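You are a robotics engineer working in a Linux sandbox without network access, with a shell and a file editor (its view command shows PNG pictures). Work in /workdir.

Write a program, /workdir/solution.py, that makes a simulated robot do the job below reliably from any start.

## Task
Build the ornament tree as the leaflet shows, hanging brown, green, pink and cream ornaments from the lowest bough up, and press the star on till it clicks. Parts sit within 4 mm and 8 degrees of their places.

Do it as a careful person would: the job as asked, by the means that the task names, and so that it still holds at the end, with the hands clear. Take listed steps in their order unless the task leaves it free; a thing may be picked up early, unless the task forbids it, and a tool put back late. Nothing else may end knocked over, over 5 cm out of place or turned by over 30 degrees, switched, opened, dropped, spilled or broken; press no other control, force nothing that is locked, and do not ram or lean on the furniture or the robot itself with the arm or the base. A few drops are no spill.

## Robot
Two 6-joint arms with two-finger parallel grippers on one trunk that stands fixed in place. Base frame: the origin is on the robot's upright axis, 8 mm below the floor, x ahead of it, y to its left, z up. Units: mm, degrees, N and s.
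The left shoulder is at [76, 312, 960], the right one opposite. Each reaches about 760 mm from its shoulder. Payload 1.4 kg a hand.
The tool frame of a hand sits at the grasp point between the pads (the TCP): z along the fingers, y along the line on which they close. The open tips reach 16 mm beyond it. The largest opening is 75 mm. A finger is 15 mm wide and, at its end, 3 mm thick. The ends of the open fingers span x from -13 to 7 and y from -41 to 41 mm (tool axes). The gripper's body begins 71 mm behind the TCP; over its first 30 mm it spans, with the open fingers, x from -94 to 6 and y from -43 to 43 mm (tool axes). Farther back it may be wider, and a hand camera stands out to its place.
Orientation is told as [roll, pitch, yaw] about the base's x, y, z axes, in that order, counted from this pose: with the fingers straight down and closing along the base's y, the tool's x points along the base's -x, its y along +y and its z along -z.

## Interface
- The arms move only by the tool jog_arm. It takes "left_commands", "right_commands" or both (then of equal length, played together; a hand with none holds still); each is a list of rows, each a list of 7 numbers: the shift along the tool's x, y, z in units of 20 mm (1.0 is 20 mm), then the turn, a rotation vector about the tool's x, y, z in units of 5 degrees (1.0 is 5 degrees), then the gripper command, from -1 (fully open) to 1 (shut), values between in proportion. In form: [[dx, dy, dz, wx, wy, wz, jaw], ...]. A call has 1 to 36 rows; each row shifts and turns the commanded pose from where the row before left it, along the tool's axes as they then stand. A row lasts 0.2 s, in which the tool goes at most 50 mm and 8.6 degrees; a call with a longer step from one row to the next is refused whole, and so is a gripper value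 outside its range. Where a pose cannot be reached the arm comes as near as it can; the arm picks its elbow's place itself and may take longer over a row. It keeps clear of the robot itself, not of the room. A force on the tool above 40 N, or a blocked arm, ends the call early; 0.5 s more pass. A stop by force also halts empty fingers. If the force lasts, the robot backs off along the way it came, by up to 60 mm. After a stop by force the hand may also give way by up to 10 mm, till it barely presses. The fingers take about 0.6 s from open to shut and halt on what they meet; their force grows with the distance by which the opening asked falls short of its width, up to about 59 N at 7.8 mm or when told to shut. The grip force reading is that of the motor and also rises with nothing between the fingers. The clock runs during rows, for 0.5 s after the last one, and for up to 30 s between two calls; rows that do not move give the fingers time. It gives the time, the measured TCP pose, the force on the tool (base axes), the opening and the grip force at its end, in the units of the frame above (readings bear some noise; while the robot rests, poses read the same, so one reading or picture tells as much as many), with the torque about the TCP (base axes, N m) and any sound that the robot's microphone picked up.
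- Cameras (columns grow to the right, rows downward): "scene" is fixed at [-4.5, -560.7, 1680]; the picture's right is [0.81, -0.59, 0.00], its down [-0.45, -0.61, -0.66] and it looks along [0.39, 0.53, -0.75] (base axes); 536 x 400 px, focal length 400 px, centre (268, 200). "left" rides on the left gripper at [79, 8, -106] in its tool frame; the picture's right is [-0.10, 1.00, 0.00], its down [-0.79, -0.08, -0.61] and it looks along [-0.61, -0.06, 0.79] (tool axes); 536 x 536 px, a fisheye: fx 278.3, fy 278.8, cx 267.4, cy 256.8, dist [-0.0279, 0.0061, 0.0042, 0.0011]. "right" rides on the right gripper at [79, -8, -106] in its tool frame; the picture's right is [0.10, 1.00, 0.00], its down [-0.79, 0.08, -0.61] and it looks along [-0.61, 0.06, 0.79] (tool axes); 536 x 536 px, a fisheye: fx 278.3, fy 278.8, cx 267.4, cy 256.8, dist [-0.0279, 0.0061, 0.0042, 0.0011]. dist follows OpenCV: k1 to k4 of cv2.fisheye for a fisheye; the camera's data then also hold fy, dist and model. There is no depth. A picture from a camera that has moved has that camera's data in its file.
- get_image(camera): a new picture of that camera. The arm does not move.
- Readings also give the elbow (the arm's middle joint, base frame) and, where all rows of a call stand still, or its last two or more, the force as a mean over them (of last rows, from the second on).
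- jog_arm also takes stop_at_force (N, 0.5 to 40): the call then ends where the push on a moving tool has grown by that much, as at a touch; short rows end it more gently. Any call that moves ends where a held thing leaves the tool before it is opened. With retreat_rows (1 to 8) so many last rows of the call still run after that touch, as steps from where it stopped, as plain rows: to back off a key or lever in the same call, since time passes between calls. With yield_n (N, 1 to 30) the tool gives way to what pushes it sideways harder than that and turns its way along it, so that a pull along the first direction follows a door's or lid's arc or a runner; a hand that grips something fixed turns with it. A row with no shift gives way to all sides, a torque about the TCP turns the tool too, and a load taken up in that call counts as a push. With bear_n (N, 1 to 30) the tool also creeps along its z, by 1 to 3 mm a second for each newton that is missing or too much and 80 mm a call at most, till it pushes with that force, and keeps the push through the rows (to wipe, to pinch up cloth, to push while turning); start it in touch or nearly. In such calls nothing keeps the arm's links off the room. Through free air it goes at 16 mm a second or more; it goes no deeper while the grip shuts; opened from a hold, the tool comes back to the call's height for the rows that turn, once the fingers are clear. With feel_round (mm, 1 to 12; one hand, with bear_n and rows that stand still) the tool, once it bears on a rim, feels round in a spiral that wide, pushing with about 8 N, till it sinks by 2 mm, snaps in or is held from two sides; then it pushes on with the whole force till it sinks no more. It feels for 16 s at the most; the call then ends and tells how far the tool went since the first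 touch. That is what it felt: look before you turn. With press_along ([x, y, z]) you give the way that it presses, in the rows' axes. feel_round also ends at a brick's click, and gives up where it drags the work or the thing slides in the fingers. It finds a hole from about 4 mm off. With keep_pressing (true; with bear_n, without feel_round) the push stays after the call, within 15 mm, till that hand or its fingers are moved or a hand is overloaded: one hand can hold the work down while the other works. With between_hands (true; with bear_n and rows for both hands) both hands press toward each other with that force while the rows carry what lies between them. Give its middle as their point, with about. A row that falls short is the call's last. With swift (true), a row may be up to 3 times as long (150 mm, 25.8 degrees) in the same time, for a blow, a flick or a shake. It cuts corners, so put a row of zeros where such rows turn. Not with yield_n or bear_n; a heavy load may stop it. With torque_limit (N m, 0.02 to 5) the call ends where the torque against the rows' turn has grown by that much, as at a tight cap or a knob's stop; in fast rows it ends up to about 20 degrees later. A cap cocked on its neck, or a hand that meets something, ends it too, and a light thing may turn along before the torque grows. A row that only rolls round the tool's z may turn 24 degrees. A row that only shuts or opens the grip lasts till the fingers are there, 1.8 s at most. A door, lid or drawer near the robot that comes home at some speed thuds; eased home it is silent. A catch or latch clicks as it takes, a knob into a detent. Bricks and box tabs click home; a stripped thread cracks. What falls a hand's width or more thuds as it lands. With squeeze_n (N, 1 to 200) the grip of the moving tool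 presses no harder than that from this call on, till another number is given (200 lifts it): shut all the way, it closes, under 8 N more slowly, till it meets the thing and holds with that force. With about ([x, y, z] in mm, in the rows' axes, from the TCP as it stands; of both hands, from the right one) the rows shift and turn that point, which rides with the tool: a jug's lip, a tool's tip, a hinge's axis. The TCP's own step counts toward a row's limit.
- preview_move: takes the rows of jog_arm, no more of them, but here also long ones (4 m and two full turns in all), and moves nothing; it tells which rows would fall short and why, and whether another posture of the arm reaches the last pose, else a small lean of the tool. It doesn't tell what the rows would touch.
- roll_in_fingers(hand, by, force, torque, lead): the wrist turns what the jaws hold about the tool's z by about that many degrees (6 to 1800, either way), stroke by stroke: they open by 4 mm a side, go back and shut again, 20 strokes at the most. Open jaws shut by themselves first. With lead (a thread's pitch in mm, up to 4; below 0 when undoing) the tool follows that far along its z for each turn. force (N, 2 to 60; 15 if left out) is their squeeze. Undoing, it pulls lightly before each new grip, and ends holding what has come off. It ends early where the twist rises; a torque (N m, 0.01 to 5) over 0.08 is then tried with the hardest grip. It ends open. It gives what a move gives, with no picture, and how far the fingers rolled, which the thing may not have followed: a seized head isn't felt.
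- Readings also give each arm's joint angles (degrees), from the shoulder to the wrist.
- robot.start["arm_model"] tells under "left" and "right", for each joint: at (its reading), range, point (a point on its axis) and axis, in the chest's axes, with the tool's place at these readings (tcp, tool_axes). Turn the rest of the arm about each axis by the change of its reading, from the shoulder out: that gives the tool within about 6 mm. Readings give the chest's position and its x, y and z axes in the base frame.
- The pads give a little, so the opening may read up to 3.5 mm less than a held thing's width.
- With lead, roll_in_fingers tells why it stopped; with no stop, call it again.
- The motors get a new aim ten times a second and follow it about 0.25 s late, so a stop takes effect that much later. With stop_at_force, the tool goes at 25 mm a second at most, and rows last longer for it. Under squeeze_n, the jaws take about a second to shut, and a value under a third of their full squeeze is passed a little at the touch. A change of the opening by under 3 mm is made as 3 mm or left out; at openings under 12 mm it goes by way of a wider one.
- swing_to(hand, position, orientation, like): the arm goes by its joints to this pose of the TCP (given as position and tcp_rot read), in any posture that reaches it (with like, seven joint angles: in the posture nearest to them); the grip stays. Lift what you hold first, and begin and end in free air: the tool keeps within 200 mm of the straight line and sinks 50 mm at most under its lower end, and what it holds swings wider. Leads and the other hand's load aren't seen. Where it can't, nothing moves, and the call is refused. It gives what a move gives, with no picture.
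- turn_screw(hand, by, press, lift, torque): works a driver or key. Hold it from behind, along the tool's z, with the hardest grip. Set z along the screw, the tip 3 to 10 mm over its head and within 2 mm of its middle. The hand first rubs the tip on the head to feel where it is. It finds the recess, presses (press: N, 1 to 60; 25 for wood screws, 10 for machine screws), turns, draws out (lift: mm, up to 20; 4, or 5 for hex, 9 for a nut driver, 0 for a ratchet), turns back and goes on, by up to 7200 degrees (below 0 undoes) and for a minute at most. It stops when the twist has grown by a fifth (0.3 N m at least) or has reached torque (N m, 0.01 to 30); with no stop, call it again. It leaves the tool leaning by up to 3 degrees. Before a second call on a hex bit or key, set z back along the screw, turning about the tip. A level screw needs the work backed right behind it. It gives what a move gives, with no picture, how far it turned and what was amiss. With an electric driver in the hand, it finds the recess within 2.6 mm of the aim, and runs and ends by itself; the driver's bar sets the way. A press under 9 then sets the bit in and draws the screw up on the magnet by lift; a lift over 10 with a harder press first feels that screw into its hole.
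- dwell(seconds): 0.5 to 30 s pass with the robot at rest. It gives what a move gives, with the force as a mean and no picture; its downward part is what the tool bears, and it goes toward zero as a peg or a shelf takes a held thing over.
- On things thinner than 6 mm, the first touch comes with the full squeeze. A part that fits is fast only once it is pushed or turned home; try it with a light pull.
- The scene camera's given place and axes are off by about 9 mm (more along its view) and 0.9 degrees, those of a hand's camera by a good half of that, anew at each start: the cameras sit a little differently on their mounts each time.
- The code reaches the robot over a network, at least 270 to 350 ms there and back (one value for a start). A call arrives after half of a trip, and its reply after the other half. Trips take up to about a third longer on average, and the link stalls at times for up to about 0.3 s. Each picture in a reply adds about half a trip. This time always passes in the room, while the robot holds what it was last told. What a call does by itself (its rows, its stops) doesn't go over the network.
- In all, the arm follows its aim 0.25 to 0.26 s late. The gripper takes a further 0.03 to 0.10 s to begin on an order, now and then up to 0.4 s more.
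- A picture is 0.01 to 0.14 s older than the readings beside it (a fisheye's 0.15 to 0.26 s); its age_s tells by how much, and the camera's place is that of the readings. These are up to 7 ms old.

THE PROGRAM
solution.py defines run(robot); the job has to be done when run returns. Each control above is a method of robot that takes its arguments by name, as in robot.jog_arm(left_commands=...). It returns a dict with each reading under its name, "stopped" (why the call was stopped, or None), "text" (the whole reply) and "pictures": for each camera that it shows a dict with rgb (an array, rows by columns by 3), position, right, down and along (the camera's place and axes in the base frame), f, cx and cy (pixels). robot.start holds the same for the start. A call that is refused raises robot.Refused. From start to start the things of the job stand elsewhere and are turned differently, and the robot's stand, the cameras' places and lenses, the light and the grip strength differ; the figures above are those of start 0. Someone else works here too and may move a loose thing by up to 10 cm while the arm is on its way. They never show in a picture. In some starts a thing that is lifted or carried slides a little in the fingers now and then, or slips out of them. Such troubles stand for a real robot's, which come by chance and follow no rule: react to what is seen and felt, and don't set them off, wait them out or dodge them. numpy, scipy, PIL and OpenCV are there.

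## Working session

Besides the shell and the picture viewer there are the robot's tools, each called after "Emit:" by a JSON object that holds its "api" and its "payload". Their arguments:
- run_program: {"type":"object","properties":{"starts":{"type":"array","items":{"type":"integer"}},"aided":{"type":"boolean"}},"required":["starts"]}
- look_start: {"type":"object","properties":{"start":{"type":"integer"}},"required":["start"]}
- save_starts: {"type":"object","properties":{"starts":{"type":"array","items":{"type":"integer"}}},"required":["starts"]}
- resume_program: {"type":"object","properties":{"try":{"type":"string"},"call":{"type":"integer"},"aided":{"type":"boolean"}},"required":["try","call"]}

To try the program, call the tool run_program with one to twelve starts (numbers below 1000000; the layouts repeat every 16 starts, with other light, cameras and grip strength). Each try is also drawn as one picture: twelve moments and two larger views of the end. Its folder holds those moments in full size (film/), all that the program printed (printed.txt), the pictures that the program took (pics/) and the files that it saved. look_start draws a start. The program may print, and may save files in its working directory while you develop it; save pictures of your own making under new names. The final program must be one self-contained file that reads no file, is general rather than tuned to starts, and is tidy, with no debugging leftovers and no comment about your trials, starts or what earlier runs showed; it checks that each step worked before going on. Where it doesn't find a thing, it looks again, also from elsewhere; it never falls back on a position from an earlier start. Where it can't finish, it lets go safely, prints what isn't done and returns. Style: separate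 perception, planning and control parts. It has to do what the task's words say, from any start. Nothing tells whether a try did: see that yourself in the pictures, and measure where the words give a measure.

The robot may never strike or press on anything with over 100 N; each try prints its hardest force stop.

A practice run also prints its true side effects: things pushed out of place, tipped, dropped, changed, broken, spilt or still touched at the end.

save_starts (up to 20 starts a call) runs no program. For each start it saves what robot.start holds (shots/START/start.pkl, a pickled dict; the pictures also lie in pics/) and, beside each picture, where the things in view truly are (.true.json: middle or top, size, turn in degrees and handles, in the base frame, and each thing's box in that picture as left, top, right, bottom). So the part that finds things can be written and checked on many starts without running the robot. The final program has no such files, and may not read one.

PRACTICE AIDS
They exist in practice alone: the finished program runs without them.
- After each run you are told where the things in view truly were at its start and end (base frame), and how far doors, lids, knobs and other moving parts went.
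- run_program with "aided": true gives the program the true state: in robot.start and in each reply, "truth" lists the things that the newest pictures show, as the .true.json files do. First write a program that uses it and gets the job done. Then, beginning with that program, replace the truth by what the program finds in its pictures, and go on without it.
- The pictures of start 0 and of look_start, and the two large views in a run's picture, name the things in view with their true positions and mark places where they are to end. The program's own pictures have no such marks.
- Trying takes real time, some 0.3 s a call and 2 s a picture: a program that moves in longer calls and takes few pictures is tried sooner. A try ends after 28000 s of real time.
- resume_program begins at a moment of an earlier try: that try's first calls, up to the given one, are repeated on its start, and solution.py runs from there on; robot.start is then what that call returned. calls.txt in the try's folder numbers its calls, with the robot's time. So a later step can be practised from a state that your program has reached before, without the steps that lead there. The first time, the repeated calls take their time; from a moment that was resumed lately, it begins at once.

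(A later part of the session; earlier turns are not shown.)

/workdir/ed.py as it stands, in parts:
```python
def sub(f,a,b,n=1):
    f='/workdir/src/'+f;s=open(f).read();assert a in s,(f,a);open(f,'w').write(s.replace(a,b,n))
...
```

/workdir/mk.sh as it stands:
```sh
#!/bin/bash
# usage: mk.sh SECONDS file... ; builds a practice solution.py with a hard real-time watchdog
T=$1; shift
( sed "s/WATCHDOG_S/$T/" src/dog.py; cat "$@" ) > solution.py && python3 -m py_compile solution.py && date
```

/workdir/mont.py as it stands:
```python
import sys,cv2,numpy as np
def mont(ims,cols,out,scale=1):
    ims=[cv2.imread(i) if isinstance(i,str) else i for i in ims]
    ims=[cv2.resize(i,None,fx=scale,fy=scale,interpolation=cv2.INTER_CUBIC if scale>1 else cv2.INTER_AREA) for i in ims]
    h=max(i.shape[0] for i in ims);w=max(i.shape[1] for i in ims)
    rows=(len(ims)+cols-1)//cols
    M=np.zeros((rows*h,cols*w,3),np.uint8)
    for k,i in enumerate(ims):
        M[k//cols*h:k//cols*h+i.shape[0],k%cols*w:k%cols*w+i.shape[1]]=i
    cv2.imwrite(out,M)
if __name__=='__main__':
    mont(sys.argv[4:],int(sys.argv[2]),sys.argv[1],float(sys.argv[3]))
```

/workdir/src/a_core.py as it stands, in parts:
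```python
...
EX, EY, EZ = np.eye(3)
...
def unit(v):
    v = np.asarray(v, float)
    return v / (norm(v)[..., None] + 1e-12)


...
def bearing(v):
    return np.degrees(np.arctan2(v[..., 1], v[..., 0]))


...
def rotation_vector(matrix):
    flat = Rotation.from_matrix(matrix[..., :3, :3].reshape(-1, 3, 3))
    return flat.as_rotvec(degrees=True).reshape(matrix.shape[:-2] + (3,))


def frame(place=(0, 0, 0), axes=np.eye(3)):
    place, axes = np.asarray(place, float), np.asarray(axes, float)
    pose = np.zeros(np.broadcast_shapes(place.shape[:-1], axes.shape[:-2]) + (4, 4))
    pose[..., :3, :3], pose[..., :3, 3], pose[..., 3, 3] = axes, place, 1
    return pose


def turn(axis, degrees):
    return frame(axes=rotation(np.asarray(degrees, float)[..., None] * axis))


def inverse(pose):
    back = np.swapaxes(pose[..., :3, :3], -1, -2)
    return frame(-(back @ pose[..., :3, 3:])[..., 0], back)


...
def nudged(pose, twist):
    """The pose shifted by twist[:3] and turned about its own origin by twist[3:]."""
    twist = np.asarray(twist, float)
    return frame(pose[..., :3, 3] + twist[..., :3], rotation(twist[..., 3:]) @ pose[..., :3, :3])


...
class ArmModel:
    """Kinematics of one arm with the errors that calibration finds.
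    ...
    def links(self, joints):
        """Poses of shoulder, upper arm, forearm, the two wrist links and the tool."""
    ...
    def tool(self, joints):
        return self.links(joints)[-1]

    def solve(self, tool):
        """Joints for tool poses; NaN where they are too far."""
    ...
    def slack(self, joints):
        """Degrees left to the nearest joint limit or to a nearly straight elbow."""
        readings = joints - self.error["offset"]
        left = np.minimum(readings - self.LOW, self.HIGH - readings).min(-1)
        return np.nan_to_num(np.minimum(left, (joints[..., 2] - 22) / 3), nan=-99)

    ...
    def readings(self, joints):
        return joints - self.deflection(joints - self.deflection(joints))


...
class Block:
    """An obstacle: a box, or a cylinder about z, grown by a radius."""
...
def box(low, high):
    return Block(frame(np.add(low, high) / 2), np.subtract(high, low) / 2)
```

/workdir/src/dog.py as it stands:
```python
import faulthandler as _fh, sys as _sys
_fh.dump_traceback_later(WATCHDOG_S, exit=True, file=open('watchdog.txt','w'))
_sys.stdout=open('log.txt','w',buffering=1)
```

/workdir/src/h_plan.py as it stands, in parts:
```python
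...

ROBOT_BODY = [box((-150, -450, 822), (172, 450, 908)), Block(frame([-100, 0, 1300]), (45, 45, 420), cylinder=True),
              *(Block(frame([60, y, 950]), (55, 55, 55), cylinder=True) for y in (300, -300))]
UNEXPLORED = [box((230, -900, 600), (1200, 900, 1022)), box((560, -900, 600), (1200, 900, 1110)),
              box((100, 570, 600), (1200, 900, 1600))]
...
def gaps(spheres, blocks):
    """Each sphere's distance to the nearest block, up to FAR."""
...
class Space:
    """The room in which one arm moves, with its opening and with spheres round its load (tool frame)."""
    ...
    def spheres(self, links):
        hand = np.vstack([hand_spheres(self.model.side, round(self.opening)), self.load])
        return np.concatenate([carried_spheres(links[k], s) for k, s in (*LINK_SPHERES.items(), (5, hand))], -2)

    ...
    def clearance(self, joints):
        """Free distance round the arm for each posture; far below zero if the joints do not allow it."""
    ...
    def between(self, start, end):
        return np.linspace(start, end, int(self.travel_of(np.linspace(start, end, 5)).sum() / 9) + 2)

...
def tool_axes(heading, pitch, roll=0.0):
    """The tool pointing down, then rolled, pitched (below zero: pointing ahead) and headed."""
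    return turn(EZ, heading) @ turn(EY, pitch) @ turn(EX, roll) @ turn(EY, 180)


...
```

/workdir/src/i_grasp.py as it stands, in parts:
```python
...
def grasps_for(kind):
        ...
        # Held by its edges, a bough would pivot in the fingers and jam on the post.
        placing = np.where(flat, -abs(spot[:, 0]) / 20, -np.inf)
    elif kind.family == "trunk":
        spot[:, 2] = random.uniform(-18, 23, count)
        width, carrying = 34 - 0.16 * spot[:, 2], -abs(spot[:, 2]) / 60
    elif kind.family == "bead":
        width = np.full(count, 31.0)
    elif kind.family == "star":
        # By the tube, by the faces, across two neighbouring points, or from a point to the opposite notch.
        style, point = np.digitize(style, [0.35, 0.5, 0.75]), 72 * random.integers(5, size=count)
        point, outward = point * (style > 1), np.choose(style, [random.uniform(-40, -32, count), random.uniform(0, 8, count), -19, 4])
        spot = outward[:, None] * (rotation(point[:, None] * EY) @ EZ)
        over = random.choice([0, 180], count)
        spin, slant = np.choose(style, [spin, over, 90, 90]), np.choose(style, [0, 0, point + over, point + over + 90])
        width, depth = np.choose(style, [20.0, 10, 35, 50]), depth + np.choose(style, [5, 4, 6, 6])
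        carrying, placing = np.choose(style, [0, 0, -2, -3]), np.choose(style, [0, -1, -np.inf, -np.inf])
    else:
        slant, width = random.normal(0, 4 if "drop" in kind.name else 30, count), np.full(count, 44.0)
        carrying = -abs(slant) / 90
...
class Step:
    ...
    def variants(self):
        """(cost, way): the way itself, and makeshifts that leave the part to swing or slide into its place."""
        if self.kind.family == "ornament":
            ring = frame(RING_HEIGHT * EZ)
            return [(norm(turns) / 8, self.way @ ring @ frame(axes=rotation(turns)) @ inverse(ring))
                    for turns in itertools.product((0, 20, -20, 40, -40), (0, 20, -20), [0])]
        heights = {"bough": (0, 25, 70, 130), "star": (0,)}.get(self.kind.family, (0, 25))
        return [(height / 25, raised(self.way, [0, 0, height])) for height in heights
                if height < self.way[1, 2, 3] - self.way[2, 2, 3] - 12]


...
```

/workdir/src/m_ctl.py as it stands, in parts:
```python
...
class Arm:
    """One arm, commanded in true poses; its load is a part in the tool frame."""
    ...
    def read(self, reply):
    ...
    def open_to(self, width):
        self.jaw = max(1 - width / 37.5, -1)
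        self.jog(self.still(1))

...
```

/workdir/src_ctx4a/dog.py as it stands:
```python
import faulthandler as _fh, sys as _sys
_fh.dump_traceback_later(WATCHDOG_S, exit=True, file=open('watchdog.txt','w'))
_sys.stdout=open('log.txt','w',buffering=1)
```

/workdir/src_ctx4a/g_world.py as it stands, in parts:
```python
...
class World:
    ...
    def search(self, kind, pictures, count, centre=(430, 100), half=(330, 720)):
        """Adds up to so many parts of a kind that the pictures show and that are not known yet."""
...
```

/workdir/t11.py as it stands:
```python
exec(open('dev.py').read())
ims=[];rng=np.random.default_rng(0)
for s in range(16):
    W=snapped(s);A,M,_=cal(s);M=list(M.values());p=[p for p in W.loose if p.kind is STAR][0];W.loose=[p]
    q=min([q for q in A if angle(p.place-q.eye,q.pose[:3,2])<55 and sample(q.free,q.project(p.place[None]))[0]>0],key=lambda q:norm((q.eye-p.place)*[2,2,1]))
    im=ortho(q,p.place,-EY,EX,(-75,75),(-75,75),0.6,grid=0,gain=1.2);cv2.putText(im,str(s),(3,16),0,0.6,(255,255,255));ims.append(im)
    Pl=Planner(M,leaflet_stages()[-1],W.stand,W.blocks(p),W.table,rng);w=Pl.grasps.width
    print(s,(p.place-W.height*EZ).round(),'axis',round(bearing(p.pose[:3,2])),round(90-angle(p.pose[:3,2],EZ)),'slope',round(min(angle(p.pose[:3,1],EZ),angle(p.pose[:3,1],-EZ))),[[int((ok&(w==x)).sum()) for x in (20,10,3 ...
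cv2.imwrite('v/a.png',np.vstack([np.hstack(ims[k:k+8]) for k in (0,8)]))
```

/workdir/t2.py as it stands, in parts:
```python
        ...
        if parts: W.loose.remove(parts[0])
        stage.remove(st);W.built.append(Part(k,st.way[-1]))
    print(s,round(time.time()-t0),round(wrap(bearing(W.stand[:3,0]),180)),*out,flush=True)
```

View /workdir/v/a.png

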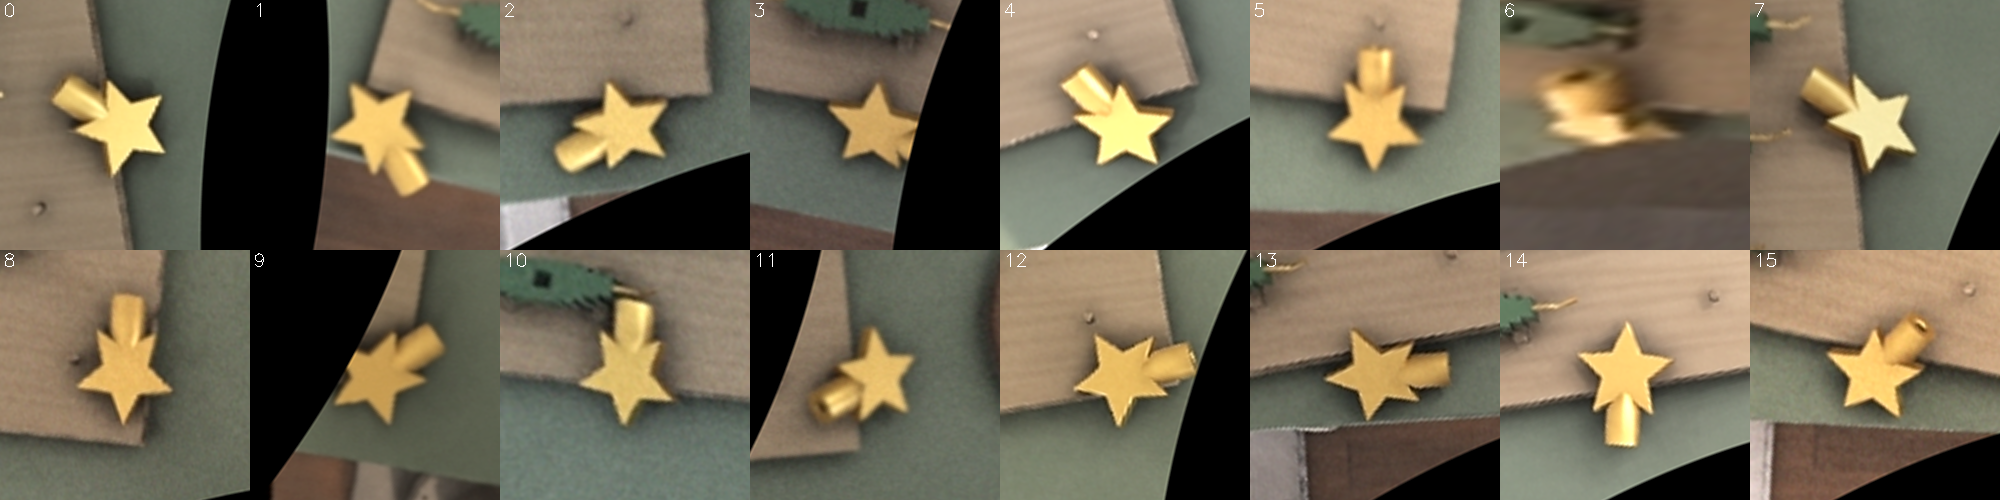

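```bash
cd /workdir && grep -B3 "^!!364" runs/015_start6/log.txt | cut -c1-150; cat > src/y1.py <<'EOF'
def run(robot):
    arm=Arm(robot,'left');m=arm.nominal;rng=np.random.default_rng(int(abs(robot.start['left_position'][0])*10));sp=Space(m,ROBOT_BODY,40);out=[];t0=time.time()
    arm.open_to(40)
    for it in range(40000):
        if time.time()-t0>500 or len(out)>=420: break
        place=rng.uniform([130,-200,740],[380,620,1150]) if it%2 else rng.uniform([150,100,735],[330,600,800])
        T=frame(place)@tool_axes(bearing(place-m.base[:3,3])+rng.normal(0,15),rng.uniform(-110,50),rng.uniform(-75,75))@turn(EZ,rng.uniform(-115,115));q=m.solve(T)
        if m.slack(q)<4 or not 12<sp.clearance(q[None])[0]: continue
        tw=np.r_[unit(rng.normal([-1,0,0],0.7))*4,rng.normal(0,0.3,3)];Ts=np.array([nudged(T,k*tw) for k in range(1,27)]);Q=m.solve(Ts);ok=m.slack(Q)>2;n=np.argmin(np.r_[ok,False])
        if n<8 or sp.clearance(Q[:n]).min()>-10: continue
        way=np.linspace(arm.readings,q,11)
        if sp.clearance(np.linspace(arm.readings,q,30)).min()<10: continue
        P=np.concatenate([[arm.stated],m.tool(way[1:]),Ts[:n]]);S=inverse(P[:-1])@P[1:]
        try: r=robot.preview_move(left_commands=[np.r_[s[:3,3]/20,rotation_vector(s)/5,arm.jaw].tolist() for s in S])
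        except robot.Refused as e: print(e);continue
        out.append((P,r['text']));pickle.dump(out,open('prev.pkl','wb'))
    print(len(out),it)
EOF
./mk.sh 700 src/[a-z]_*.py src/x.py src/y1.py
```

```text
   inhand [ 0.  0.  0.  0. -0.  0.]
  358 r n13  [ 213.5  108.6 1004.7] lead [-0.6  0.6  0.6  0.  -0.2  0.4] F [0. 0. 0.] w 21.8 
  362 r n9  [159.7 160.6 951.5] lead [-0.9 -1.3 -0.2 -0.1 -0.1  0.1] F [ 0. -2. -1.] w 21.8 
!!364 r n35  [158.3 154.9 946.6] lead [0. 0. 0. 0. 0. 0.] F [-1.  2. -1.] w 21.8 right hand out of reach, approached as far as the arm can: row 2 (row
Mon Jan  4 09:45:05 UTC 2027
```

Emit:
{"api": "run_program", "payload": {"starts": [2,6], "aided": true}}

```text
start 2: the program ran to its end; ended at 158 s after 421 calls; force stops 0; side effects: none; picture: runs/016_start2/film.png
truly, at the start (base frame, mm): ornament tree stand middle [466.0, 286.0, 859.0], turned 3.0 degrees; turned trunk middle [317.0, -88.0, 781.0], turned -60.0 degrees; longest fir bough middle [475.0, 590.0, 764.0], turned -86.0 degrees; little brown paper ball middle [321.0, 57.0, 787.0], turned -84.0 degrees; little brown paper ball middle [329.0, -22.0, 787.0], turned -84.0 degrees; trunk bead middle [414.0, -109.0, 766.0], turned -84.0 degrees; long fir bough middle [412.0, 586.0, 764.0], turned -86.0 degrees; little green paper ball middle [368.0, -231.0, 749.0], turned -135.0 degrees; little green paper ball middle [399.0, -58.0, 787.0], turned -168.0 degrees; trunk bead middle [479.0, -103.0, 766.0], turned -84.0 degrees; short fir bough middle [349.0, 581.0, 764.0], turned -86.0 degrees; little pink paper drop middle [468.0, 72.0, 787.0], turned -84.0 degrees; little pink paper drop middle [476.0, -7.0, 787.0], turned -84.0 degrees;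 trunk bead middle [544.0, -96.0, 766.0], turned -84.0 degrees; shortest fir bough middle [282.0, 632.0, 764.0], turned -86.0 degrees; little cream paper drop middle [542.0, 80.0, 787.0], turned -84.0 degrees
truly, at the end (base frame, mm): ornament tree stand middle [466.0, 286.0, 859.0], turned 3.0 degrees; turned trunk middle [317.0, -88.0, 781.0], turned -60.0 degrees; longest fir bough middle [475.0, 590.0, 764.0], turned -86.0 degrees; little brown paper ball middle [321.0, 57.0, 787.0], turned -84.0 degrees; little brown paper ball middle [329.0, -22.0, 787.0], turned -84.0 degrees; trunk bead middle [414.0, -109.0, 766.0], turned -84.0 degrees; long fir bough middle [412.0, 586.0, 764.0], turned -86.0 degrees; little green paper ball middle [368.0, -231.0, 749.0], turned -135.0 degrees; little green paper ball middle [399.0, -58.0, 787.0], turned -168.0 degrees; trunk bead middle [479.0, -103.0, 766.0], turned -84.0 degrees; short fir bough middle [349.0, 581.0, 764.0], turned -86.0 degrees; little pink paper drop middle [468.0, 72.0, 787.0], turned -84.0 degrees; little pink paper drop middle [476.0, -7.0, 787.0], turned -84.0 degrees; trunk bead middle [544.0, -96.0, 766.0], turned -84.0 degrees; shortest fir bough middle [282.0, 632.0, 764.0], turned -86.0 degrees; little cream paper drop middle [542.0, 80.0, 787.0], turned -84.0 degrees

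start 6: the program ran to its end; ended at 184 s after 421 calls; force stops 0; side effects: none; picture: runs/016_start6/film.png
truly, at the start (base frame, mm): ornament tree stand middle [327.0, 204.0, 860.0], turned 113.0 degrees; turned trunk middle [331.0, -173.0, 782.0], turned -92.0 degrees; longest fir bough middle [399.0, 476.0, 765.0], turned -93.0 degrees; little brown paper ball middle [252.0, 49.0, 749.0], turned 19.0 degrees; little brown paper ball middle [257.0, -230.0, 788.0], turned -36.0 degrees; trunk bead middle [338.0, -225.0, 767.0], turned -77.0 degrees; long fir bough middle [336.0, 479.0, 765.0], turned -93.0 degrees; little green paper ball middle [298.0, -55.0, 788.0], turned -77.0 degrees; little green paper ball middle [481.0, -311.0, 750.0], turned -140.0 degrees; trunk bead middle [401.0, -211.0, 767.0], turned -77.0 degrees; short fir bough middle [273.0, 483.0, 765.0], turned -93.0 degrees; little pink paper drop middle [370.0, -39.0, 788.0], turned -77.0 degrees; little pink paper drop middle [387.0, -117.0, 788.0], turned -77.0 degrees; trunk bead middle [465.0, -197.0, 767.0], turned -77.0 degrees; shortest fir bough middle [214.0, 542.0, 765.0], turned -93.0 degrees; little cream paper drop middle [442.0, -22.0, 788.0], turned -77.0 degrees
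truly, at the end (base frame, mm): ornament tree stand middle [327.0, 204.0, 860.0], turned 113.0 degrees; turned trunk middle [331.0, -173.0, 782.0], turned -92.0 degrees; longest fir bough middle [399.0, 476.0, 765.0], turned -93.0 degrees; little brown paper ball middle [252.0, 49.0, 749.0], turned 19.0 degrees; little brown paper ball middle [257.0, -230.0, 788.0], turned -36.0 degrees; trunk bead middle [338.0, -225.0, 767.0], turned -77.0 degrees; long fir bough middle [336.0, 479.0, 765.0], turned -93.0 degrees; little green paper ball middle [298.0, -55.0, 788.0], turned -77.0 degrees; little green paper ball middle [481.0, -311.0, 750.0], turned -140.0 degrees; trunk bead middle [401.0, -211.0, 767.0], turned -77.0 degrees; short fir bough middle [273.0, 483.0, 765.0], turned -93.0 degrees; little pink paper drop middle [370.0, -39.0, 788.0], turned -77.0 degrees; little pink paper drop middle [387.0, -117.0, 788.0], turned -77.0 degrees; trunk bead middle [465.0, -197.0, 767.0], turned -77.0 degrees; shortest fir bough middle [214.0, 542.0, 765.0], turned -93.0 degrees; little cream paper drop middle [442.0, -22.0, 788.0], turned -77.0 degrees
```

```bash
cd /workdir && tail -n 2 runs/016_start*/log.txt | cut -c1-200; python3 -c "
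import pickle,glob,re,collections
O=sum([pickle.load(open(f,'rb')) for f in glob.glob('runs/016_start*/prev.pkl')],[])
for P,t in O[:3]: print(len(P),t[:500])
print(collections.Counter((re.search(r'row \d+: ([^;)]*)',t) or [0,'none'])[1] for P,t in O))"
```

```text
==> runs/016_start2/log.txt <==
  1 l n1  [228.7 496.  959.4] lead [ 0.2 -0.2  0.   0.   0.   0. ] F [-1.  0. -0.] w 40.2 
420 6368

==> runs/016_start6/log.txt <==
  1 l n1  [281.2 435.  960. ] lead [ 0.2 -0.3  0.  -0.   0.  -0.1] F [-0.  0.  0.] w 40.0 
420 6380
37 every row is in reach
37 left hand would fall short: row 19, 20, 21, 22, 23, 24, 25, 26, 27, 28, 29, 30, 31, 32, 33, 34, 35, 36 (row 19: the arm would meet the robot's body; short by 3.0 mm and 0.0 degrees; no clear posture reaches the last pose from here)
37 left hand would fall short: row 23, 24, 25, 26, 27, 28, 29, 30, 31, 32, 33, 34, 35, 36 (row 23: the arm would meet the robot's body; short by 4.0 mm and 1.0 degrees; no clear posture reaches the last pose from here)
Counter({"the arm would meet the robot's body": 589, 'none': 233, 'the arm would meet the other arm': 18})
```

```bash
cd /workdir && cat > t12.py <<'EOF'
exec(open('dev.py').read())
O=sum([pickle.load(open(f,'rb')) for f in glob.glob('runs/016_start*/prev.pkl')],[]);m=ArmModel('left');sp=Space(m,ROBOT_BODY,40)
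free=[];hit=[]
for P_,t in O:
    r=re.search(r'row (\d+): ([^;)]*)',t)
    if not r: free.append(P_[-1]);continue
    k=int(r[1])
    if 'body' in r[2] and k>10: free.append(P_[k-1]);hit.append(P_[k])
    elif 'body' in r[2]: hit.append(P_[k])
F=sp.spheres(m.links(m.solve(np.array(free))));H=sp.spheres(m.links(m.solve(np.array(hit))))
if __name__=='__main__':
  # how far in -x the free spheres get, by y and z
  S=F.reshape(-1,4);ys=np.arange(-400,641,40);print('    ',' '.join(f'{y:4}' for y in ys))
  for z in range(1200,699,-20):
    row=[]
    for y in ys:
        d2=S[:,3]**2-np.maximum(abs(S[:,1]-y)-20,0)**2-np.maximum(abs(S[:,2]-z)-3,0)**2;k=d2>0
        row.append(f'{(S[k,0]-np.sqrt(d2[k])).min():4.0f}' if k.any() else '   .')
    print(f'{z:4}',' '.join(row))
EOF
python3 t12.py
```

```text
     -400 -360 -320 -280 -240 -200 -160 -120  -80  -40    0   40   80  120  160  200  240  280  320  360  400  440  480  520  560  600  640
1200    .    .    .    .    .    .    .  -36  -39  -32  -46 -121 -123 -105  -84 -107 -118 -139 -139 -126 -118  -83  -83  -67   13    .    .
1180    .    .    .    .    .    .  -35  -41  -44  -37  -54 -117 -118 -109 -120 -130 -128 -150 -151 -136 -130 -117  -84  -77  -30   58    .
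1160    .    .    .    .    .    .  -41  -41  -42  -35  -18  -96 -107 -103 -130 -138 -140 -174 -174 -160 -140 -139 -103  -98  -87  -14    .
1140    .    .    .    .    .  -42  -43  -38  -29  -20  -17  -45  -90 -104 -132 -139 -160 -188 -189 -182 -149 -147 -113 -105  -96  -42    .
1120    .    .    .    .    .  -46  -46  -41  -35  -23  -27  -41 -105 -117 -141 -136 -173 -197 -198 -193 -150 -148 -116 -106  -96  -79   28
1100    .    .    .    .    .  -41  -41  -39  -37  -20  -38  -40 -111 -158 -165 -162 -175 -198 -201 -196 -145 -144 -129  -99  -96  -91  -69
1080    .    .    .    .    .  136  -19  -30  -30  -15  -19  -57 -109 -168 -174 -171 -167 -195 -198 -193 -150 -152 -152 -133  -99  -98  -83
1060    .    .    .    .    .  125    8  -14  -19  -19  -21  -74  -98 -169 -175 -173 -135 -183 -187 -181 -154 -161 -161 -145 -109  -99  -84
1040    .    .    .    .  170  127    5    3  -25  -24  -26  -94 -102 -165 -171 -169  -87 -101 -150 -126 -169 -178 -177 -147 -116 -102  -83
1020    .    .    .    .  163  116    3    8  -22  -22  -38 -100 -108 -149 -158 -155  -88  -91  -92  -84 -177 -185 -184 -153 -125 -115  -92
1000    .    .    .    .  213  118   28   29  -23  -23  -42 -100 -107 -106  -74  -80  -80   84   66  -93 -178 -185 -184 -154 -126 -116  -92
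 980    .    .    .    .  148  121   76   24  -15  -20  -31  -91 -100  -98  -46  -45   16   91   83  -93 -171 -180 -178 -136 -118 -106  -96
 960    .    .    .    .  145  115   32   12   -0  -21  -21  -62  -80  -78  -33  -31   25  100  105  -81 -149 -163 -161 -115 -119 -112  -98
 940    .    .    .    .  159  119   40   10    2  -26  -23   -3   17   42   47   48   87  104  109   44   -8  -22  -86 -113 -117 -109  -95
 920    .    .    .    .  160  143   57   16    3  -21  -17   37   32   55   62   95   89  108   88   47  -26  -31  -83 -114 -114 -100 -102
 900    .    .    .    .  160  139  108   37   33   56   50   46   69   70   70   89   84  110   91  -44  -45  -33  -37 -112 -115 -113 -104
 880    .    .    .    .  155  140  101  121  103   82   55   81  105   79   77  107   95  107  111  -46  -47  -37  -82 -107 -118 -117 -112
 860    .    .    .    .  168  150  152  156  154  124  102  126  122  118   81  122  119  114  120  102   31  -44  -87  -99 -113 -111 -112
 840    .    .    .    .  178  168  168  156  155  161  157  157  154  152  153  148  148  150  149  149  149  -48  -83 -106 -122 -122 -103
 820    .    .    .    .  185  174  174  154  152  156  156  155  153  152  153  150  150  152  152  150  146  -48  -73 -102 -123 -123 -103
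 800    .    .    .    .    .  166  166  158  156  158  150  153  153  152  142  148  149  150  152  152  152  -64  -61  -72 -113 -113 -100
 780    .    .    .    .    .  195  175  142  142  151  153  162  136  122  121  126  126  115  111  108  120  -69  -66  -73  -76  -93  -94
 760    .    .    .    .    .  218  199  145  145  142  133  135  137  119  117  118   87   90  112  110  -39  -57  -75  -75  -74  -95  -96
 740    .    .    .    .  213  213  214  187  147  112  121  131  143   84   84  106   72   86  103  111  -48  -50  -66  -66  -57  -88  -89
 720    .    .    .    .    .  222  222  189  148  107  116  125  139  110   87   82  102   92   83   94  -42  -44    7   -6  -12   84  102
 700    .    .    .    .    .    .    .  253  180  113  116  123  135  128   96   95  107   76   77   84  120  103   92   77   15   87  170
```

```bash
cd /workdir && cat > t13.py <<'EOF'
exec(open('t12.py').read().split('if __name__')[0])
B=[box((-150,-420,795),(152,420,850)),Block(frame([-100, 0, 1300]), (60, 60, 460), cylinder=True),*(Block(frame([60,y,925]),(55,55,80),cylinder=True) for y in (300,-300))]
for name,b in (('old',ROBOT_BODY),('new',B)):
    f,h=gaps(F,b),gaps(H,b);print(name,np.percentile(f.min(1),[0,2,10,50,90]),np.percentile(h.min(1),[0,10,50,90,97,100]))
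for k in np.argsort(-h.min(1))[:12]: j=h[k].argmin();print('hit',h[k,j].round(),j,H[k,j].round(),hit[k][:3,3].round(),m.solve(hit[k]).round())
for k in np.argsort(f.min(1))[:6]: j=f[k].argmin();print('free',f[k,j].round(),j,F[k,j].round())
print(len(F[0]))
p=P('015_start6',46);print(p.hand,p.readings.round(),p.tool[:3,3]);mm=ArmModel(p.hand);s=Space(mm,B,22);S=s.spheres(mm.links(p.readings));g=gaps(S,B);print(g.min(),S[g.argmin()],P('015_start6',47).readings.round())
EOF
python3 t13.py
```

```text
old [-57.03 -44.52 -30.26 -14.3    6.59] [-59.3  -28.63 -14.22   7.03  16.97  37.99]
new [-28.84  -9.04   0.18  10.28  25.58] [-32.98  -3.64   4.66  12.73  16.33  31.07]
hit 31.0 115 [  99.  301. 1060.   24.] [ 213.  225. 1000.] [-26. -16. 133.  79.  33. -15.]
hit 26.0 108 [  22.  -15. 1045.   37.] [157. -65. 952.] [ 97.   6. 127.   7. 138. -38.]
hit 23.0 6 [  27.   25. 1219.   46.] [ 141.  -73. 1049.] [ 97.   1. 104.  37. 145.  24.]
hit 22.0 6 [  26.   20. 1115.   46.] [ 132. -122.  970.] [ 97.   7. 122.  -0. 146.  41.]
hit 21.0 108 [ 18.  -5. 956.  37.] [186. -17. 921.] [ 98.  19. 137. -15. 163. -46.]
hit 20.0 108 [ 15. -22. 964.  37.] [ 151. -127.  956.] [  98.   24.  140.  -57.  137. -111.]
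hit 20.0 108 [ 16. -13. 980.  37.] [164. -56. 905.] [ 98.  15. 135. -16. 148. -32.]
hit 19.0 76 [177. 434. 861.  12.] [227. 382. 779.] [-31.  17. 139.  41.  99.  95.]
hit 18.0 76 [172. 442. 813.  12.] [242. 368. 775.] [-46.  28. 135.  41.  75.  76.]
hit 18.0 11 [164. 432. 859.   2.] [175. 455. 858.] [-49.  22. 116.  76.  80. -89.]
hit 18.0 80 [179. 424. 859.  12.] [220. 410. 791.] [-36.  -2. 154.  21. 103.  72.]
hit 17.0 60 [161. 443. 797.   8.] [215. 432. 761.] [-72.  51. 118.  62.  66.  95.]
free -29.0 9 [ -71.   60. 1188.   35.]
free -24.0 9 [ -88.   70. 1200.   35.]
free -20.0 112 [100. 323. 996.  11.]
free -19.0 115 [ 114.  273. 1003.   24.]
free -18.0 115 [  88.  338. 1011.   24.]
free -18.0 107 [ 119.  262. 1016.   37.]
116
right [ 72.  -1. 129.  18. 128. -18.] [270.81 -42.32 918.86]
45.0 [  65.79 -282.6  1129.99   40.  ] [41. 34. 82. 49. 70. 86.]
```

```bash
cd /workdir && f=runs/015_start14/log.txt; awk "/^shot 142 /,/^Trying/" $f | cut -c1-170; awk "/^shot 44 /,/^Trying/" $f | cut -c1-170;  awk "/^shot 47 /,/^shot 48/" $f | cut -c1-170; grep "squeeze_n': 200" runs/015_start*/log.txt | sed 's/.*start//;s/\/log.txt//;s/{.*F//' | tr '\n' ';'; sed -n 1,50p src/b_cam.py | grep -n -A14 "^FINGERTIP"
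```

```text
shot 142 examine 0.84 gold0.85
   rivals [0.84 0.85] [1.4 0.1 1.5 1.8 1.9 0.5]
PICK 1 -5.4 0 [12. 13. 17.] [ 0.81 -0.   -0.59] [-0.09 -0.99 -0.12]
  2370 l n1  [322.3 399.9 814. ] lead [ 0.2 -0.3 -1.9 -0.1  0.  -0. ] F [0. 0. 0.] w 45.9 
  2372 l n6  [270.9 433.  815.6] lead [-0.6  0.1 -0.7 -0.7 -0.  -0. ] F [-2. -1. -0.] w 45.9 
shot 143 take 0.75 gold0.76
   rivals [0.75] [-0.  -0.2  0.2  0.2  0.3 -0. ]
  2374 l n6  [269.7 432.7 774.7] lead [-0.1  0.6 -3.5 -0.4  0.  -0. ] F [ 0. -1.  2.] w 45.9 
  2375 l n1  [269.4 432.5 773. ] lead [ 0.4  1.1 -3.8 -0.2  0.  -0.1] F [1. 0. 2.] w 45.9 
  2376 l n1  [269.3 432.9 772.8] lead [ 1.   1.2 -4.4  0.  -0.1 -0.1] F [-2. -0.  4.] w 45.9 
  2378 l n1 {'squeeze_n': 200} [269.2 432.6 772.7] lead [ 1.1  1.5 -4.3  0.2 -0.3 -0.2] F [-1. -1.  4.] w 0.0 
  2380 l n1  [269.1 432.2 773.1] lead [ 1.2  1.9 -4.7  0.2 -0.4 -0.2] F [-1. -1.  2.] w 45.5 
  2382 l n6  [275.7 437.6 815.2] lead [ 0.3 -0.3 -1.5 -0.2 -0.  -0.2] F [-0. -1. -0.] w 45.6 
Trying again: the left hand missed the star.
shot 44 examine 0.68 fir0.56 wire0.94 hole0.94
   rivals [0.78 0.32 0.61 0.4  0.78 0.32 0.6  0.4 ] [-0.9  0.9  2.4 -0.5  2.4 -0.2]
PICK 1 -5.8 0 [ 4.  0. 11.] [0. 1. 0.] [-0.34  0.   -0.94]
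  803 l n1  [391.9 513.1 833.8] lead [-2.   1.1  1.3  0.3  0.2  0.2] F [ 1.  1. -0.] w 36.9 
  810 l n31  [413.8 475.7 826.5] lead [-1.3  1.5  1.7  0.3  0.1  0. ] F [ 4.  2. -2.] w 36.9 
shot 45 take 0.83 fir0.78 wire0.93 hole0.83
   rivals [0.84] [ 1.1 -1.6 -0.   0.   0.1 -0. ]
  812 l n6  [415.9 475.7 783. ] lead [-1.5  0.3  0.6  0.3  0.2  0.1] F [-1.  0.  0.] w 36.9 
  814 l n1  [415.6 474.5 781.6] lead [-1.4  0.6  1.2  0.4  0.3  0.3] F [ 0. -0.  1.] w 36.9 
  815 l n1 {'squeeze_n': 200} [416.  474.3 781.8] lead [-1.8  0.8  1.   0.1  0.1  0.4] F [-0.  0.  0.] w 23.6 
!!817 l n8  [415.6 473.8 814. ] lead [0. 0. 0. 0. 0. 0.] F [ 0.  0. -2.] w 0.0 stopped in row 6 (left hand): the held thing left the tool; the commanded pose is now the m
Trying again: the long bough slipped out of the left hand.
shot 47 take 0.85 fir0.79 wire0.93 hole0.88
   rivals [0.86] [ 1.1 -0.9  0.5 -0.1  0.  -0.1]
  948 l n6  [417.1 470.7 782.3] lead [-0.1  0.2  0.1  0.1  0.2 -0. ] F [-0.  0.  1.] w 36.0 
  950 l n1  [416.6 470.2 781.9] lead [-0.   0.3 -0.3  0.2  0.1  0.1] F [-2. -0.  1.] w 36.0 
  951 l n1 {'squeeze_n': 200} [417.  470.3 781.8] lead [-0.4  0.2 -0.2  0.2  0.2  0.1] F [-0. -1.  1.] w 23.6 
  953 l n8  [416.6 470.2 826. ] lead [ 0.3  0.3  0.9  0.2 -0.  -0.1] F [-1. -0. -2.] w 23.5 
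   rivals [0.12] [ 0.  -0.7 -6.  54.  12.9  0.2]
   rivals [0.19 0.26 0.17 0.15 0.39 0.3  0.09 0.25 0.1 ] [  1.1  -6.4   4.5 -52.7  -9.6   1.5]
shot 48 take 0.14 fir0.18 wire0.00
12:  297 l n1  [-4. -0.  0.] w 24.6 ;12:  319 r n1  [ 0. -0.  1.] w 11.3 ;14:  274 l n1  [ 0. -0.  0.] w 23.0 ;14:  303 r n1  [-1.  1.  0.] w 11.4 ;14:  815 l n1  [-0.  0.  0.] w 23.6 ;14:  951 l n1  [-0. -1.  1.] w 23.6 ;14:  979 r n1  [-1.  1. -0.] w 11.4 ;14:  1380 l n1  [-2. -1.  1.] w 23.1 ;14:  1662 r n1  [-1. -0.  2.] w 11.2 ;14:  1984 l n1  [-1. -1.  1.] w 23.1 ;14:  2027 r n1  [ 0.  0. -1.] w 11.2 ;14:  2378 l n1  [-1. -1.  4.] w 0.0 ;2:  260 l n1  [-0.  0.  1.] w 23.0 ;2:  460 r n1  [-2.  0.  1.] w 11.3 ;6:  285 l n1  [-3. -1.  1.] w 23.1 ;6:FINGERTIP = np.array([[-43.3, 1.76, -28.5], [-15, -0.1, 2.5], [-4, 0.15, 15.3],
7-                      [5, 0.2, 14.6], [8.3, 1.5, 12.5], [8.4, 6.5, -15.4]])
8-FINGER_CORNERS = np.vstack([FINGERTIP, [[9, 23, -55], [11, 23, -70], [12, 2, -70], [-70, 3, -65], [-70, 23, -70]]])
9-# Spread and usual values of the logarithms of brightness, red over green, and green over blue.
10-MATERIALS = {
11-    "table": ((0.24, 0.02, 0.025), (0.0, -0.085, 0.115)),
12-    "board": ((0.22, 0.02, 0.022), (0.05, 0.11, 0.17)),
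13-    "wood": ((0.3, 0.03, 0.033), (0.25, 0.14, 0.265), (-0.2, 0.18, 0.3), (0.7, 0.08, 0.22)),
14-    "walnut": ((0.27, 0.03, 0.027), (-0.25, 0.2, 0.135), (-0.15, 0.27, 0.19), (-0.7, 0.22, 0.15), (-0.4, 0.16, 0.1)),
15-    "fir": ((0.35, 0.04, 0.04), (-0.5, -0.21, 0.2)),
16-    "gold": ((0.25, 0.035, 0.06), (0.3, 0.15, 0.5), (-0.15, 0.15, 0.45), (0.55, 0.07, 0.38), (0.75, 0.0, 0.27)),
17-    "brown": ((0.27, 0.04, 0.035), (-1.08, 0.115, 0.08)),
18-    "green": ((0.28, 0.03, 0.035), (-0.8, -0.07, 0.135)),
19-    "pink": ((0.38, 0.06, 0.035), (-0.7, 0.4, 0.02)),
20-    "cream": ((0.35, 0.022, 0.025), (-0.45, 0.06, 0.105)),
```

```bash
cd /workdir && cat > /tmp/e.py <<'EOF'
from ed import *
between('h_plan.py','ROBOT_BODY =','UNEXPLORED','''ROBOT_BODY = [box((-150, -432, 793), (154, 432, 852)), box((-150, -50, 850), (-18, 50, 1750)),
              *(Block(frame([60, y, 925]), (57, 57, 80), cylinder=True) for y in (300, -300))]
''')
sub('i_grasp.py','across two neighbouring points, or','from notch to notch, or')
sub('i_grasp.py','count), -19, 4])','count), -12.5, 4])')
sub('i_grasp.py','''itertools.product((0, 20, -20, 40, -40), (0, 20, -20), [0])]''','''itertools.product((0, 20, -20, 40, -40), (0, 20, -20), (0, 22, -22))]''')
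EOF
PYTHONPATH=. python3 /tmp/e.py; sed -i 's/W.built.append(Part(k,st.way\[-1\]))/W.built[st]=Part(k,st.way[-1])/' t2.py; timeout 100 python3 t11.py | sed 's/.*slope//' | tr '\n' ' '; (./par.sh t2.py 1700 > /tmp/t2.txt &) ; sleep 470; cat o1 o2
```

```text
 31 [[159, 0, 125, 30], [0, 0, 0, 0]]  29 [[0, 0, 123, 83], [0, 0, 0, 0]]  29 [[82, 0, 85, 41], [0, 0, 0, 0]]  28 [[54, 0, 136, 65], [0, 0, 0, 0]]  27 [[341, 0, 85, 61], [0, 0, 0, 0]]  26 [[281, 0, 47, 39], [0, 0, 0, 0]]  41 [[0, 0, 215, 3], [0, 0, 0, 0]]  20 [[43, 0, 92, 118], [0, 0, 0, 0]]  4 [[63, 0, 175, 210], [0, 0, 0, 0]]  3 [[51, 0, 259, 324], [9, 0, 6, 6]]  14 [[160, 0, 147, 244], [0, 0, 0, 0]]  28 [[389, 0, 150, 147], [33, 0, 15, 58]]  6 [[100, 0, 0, 6], [0, 0, 0, 0]]  24 [[20, 0, 32, 4], [0, 0, 0, 0]]  4 [[3, 0, 20, 32], [0, 0, 0, 0]]  30 [[405, 0, 119, 41], [0, 0, 0, 0]] 0 58 -66 tr:L1 bo:LR7 or:RL3 or:L1 be:L2 bo:LR6 or:L3 or:RL4 be:L2 bo:LR6 or:R2 or:L2 be:R2 bo:LR5 or:L2 or:LRL4 st:LR4
0 42 24 tr:L1 bo:LR7 or:RL3 or:L1 be:L2 bo:LR6 or:L1 or:RL4 be:L2 bo:LR6 or:L2 or:L2 be:R2 bo:LR6 or:L2 or:R2 st:LR4
1 38 -18 tr:RL4 bo:LR12 or:RL3 or:RLR**8 be:R2 bo:LR7 or:R1 or:L1 be:R2 bo:LR6 or:R1 or:RLR5 be:R1 bo:LR6 or:R2 or:RLR5 st:LR6
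1 43 72 tr:RL4 bo:LR10 or:RL3 or:R**4 be:R2 bo:LR7 or:R2 or:RLR6 be:R2 bo:LR6 or:R1 or:RL**8 be:R1 bo:LR6 or:R2 or:RLR4 st:LR7
2 47 3 tr:L1 bo:LR6 or:L2 or:LRL4 be:L2 bo:LR6 or:RL3 or:R2 be:L1 bo:LR5 or:L1 or:L2 be:L2 bo:LR6 or:L2 or:L2 st:XXX(L/LR)
2 36 -87 tr:L1 bo:LR6 or:L2 or:L2 be:L2 bo:LR6 or:R2 or:L2 be:L1 bo:LR6 or:L1 or:R2 be:L2 bo:LR5 or:L2 or:L2 st:LR4
3 51 73 tr:RL3 bo:LR10 or:R1 or:L1 be:R2 bo:LR8 or:R1 or:R3 be:R1 bo:LR6 or:R1 or:RLR***8 be:R1 bo:LR6 or:R1 or:RLR4 st:LR4
3 40 -17 tr:RL3 bo:LRL12 or:R1 or:R2 be:R2 bo:LR8 or:R1 or:L1 be:R1 bo:LR6 or:R1 or:R3 be:R1 bo:LR6 or:R1 or:RLR5 st:LR4
4 45 -3 tr:L1 bo:LR6 or:RL3 or:L1 be:RL3 bo:LR6 or:L1 or:R2 be:L2 bo:LR6 or:L1 or:L2 be:L1 bo:LR5 or:L1 or:R2 st:XXX(L/LR)
4 45 87 tr:L1 bo:LR6 or:RL3 or:L1 be:RL3 bo:LR6 or:L1 or:RL3 be:L2 bo:LR6 or:L1 or:L2 be:L1 bo:LR6 or:L1 or:LRL4 st:LR4
8 51 13 tr:R3 bo:LR6 or:RL3 or:L3 be:R2 bo:LR6 or:L2 or:L2 be:L1 bo:LR6 or:R2 or:L2 be:L1 bo:LR6 or:R2 or:L2 st:LR4
8 42 -77 tr:R3 bo:LR8 or:LR3 or:L2 be:R2 bo:LR6 or:L2 or:L2 be:L1 bo:LR5 or:R2 or:L2 be:L1 bo:LR6 or:R2 or:L3 st:LR4
9 36 -47 tr:R1 bo:LR***9 or:L1 or:R2 be:R1 bo:LR6 or:R1 be:R1 bo:LR6 or:R2 or:R1 be:R1 bo:LR6 or:R1 or:L2 st:LR6
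9 32 43 tr:R1 bo:LR8 or:R1 or:L2 be:R1 bo:LR6 or:R2 be:R1 bo:LR6 or:R1 or:L2 be:R1 bo:LR6 or:R2 or:R2 st:LR4
10 35 31 tr:L1 bo:LR7 or:R1 or:L2 be:R2 bo:LR6 or:L2 or:R2 be:L2 bo:LR6 or:R2 or:L3 be:R2 bo:LR6 or:L2 or:R2 st:LR3
10 45 -59 tr:L1 bo:LR6 or:L2 or:L2 be:R2 bo:LR6 or:L2 or:L3 be:L2 bo:LR6 or:R2 or:L1 be:R2 bo:LR6 or:R2 or:L**5 st:XXX(L/LR)
11 34 69 tr:L1 bo:LR10 or:R1 or:L1 be:R2 bo:LR6 or:RL3 or:R2 be:R1 bo:LR6 or:R1 or:L2 be:R1 bo:LR6 or:R2 or:R2 st:LR3
11 44 -21 tr:L1 bo:LRL11 or:R1 or:R2 be:R2 bo:LR*7 or:R1 or:L2 be:R1 bo:LR6 or:R2 or:R2 be:R1 bo:LR6 or:R1 or:RL**6 st:RL4
12 50 70 tr:RL4 bo:LR11 or:L2 or:R2 be:L2 bo:LR9 or:L1 or:RLR**8 be:RL3 bo:LR6 or:L2 or:R2 be:RL4 bo:LR6 or:L2 or:RLR5 st:LR4
12 64 -20 tr:RL4 bo:LR10 or:L1 or:LR******11 be:L2 bo:LR9 or:R1 or:L2 be:RL3 bo:LR6 or:L1 or:RLR**7 be:RL4 bo:LR6 or:L2 or:R2 st:XXX(L/LR)
```

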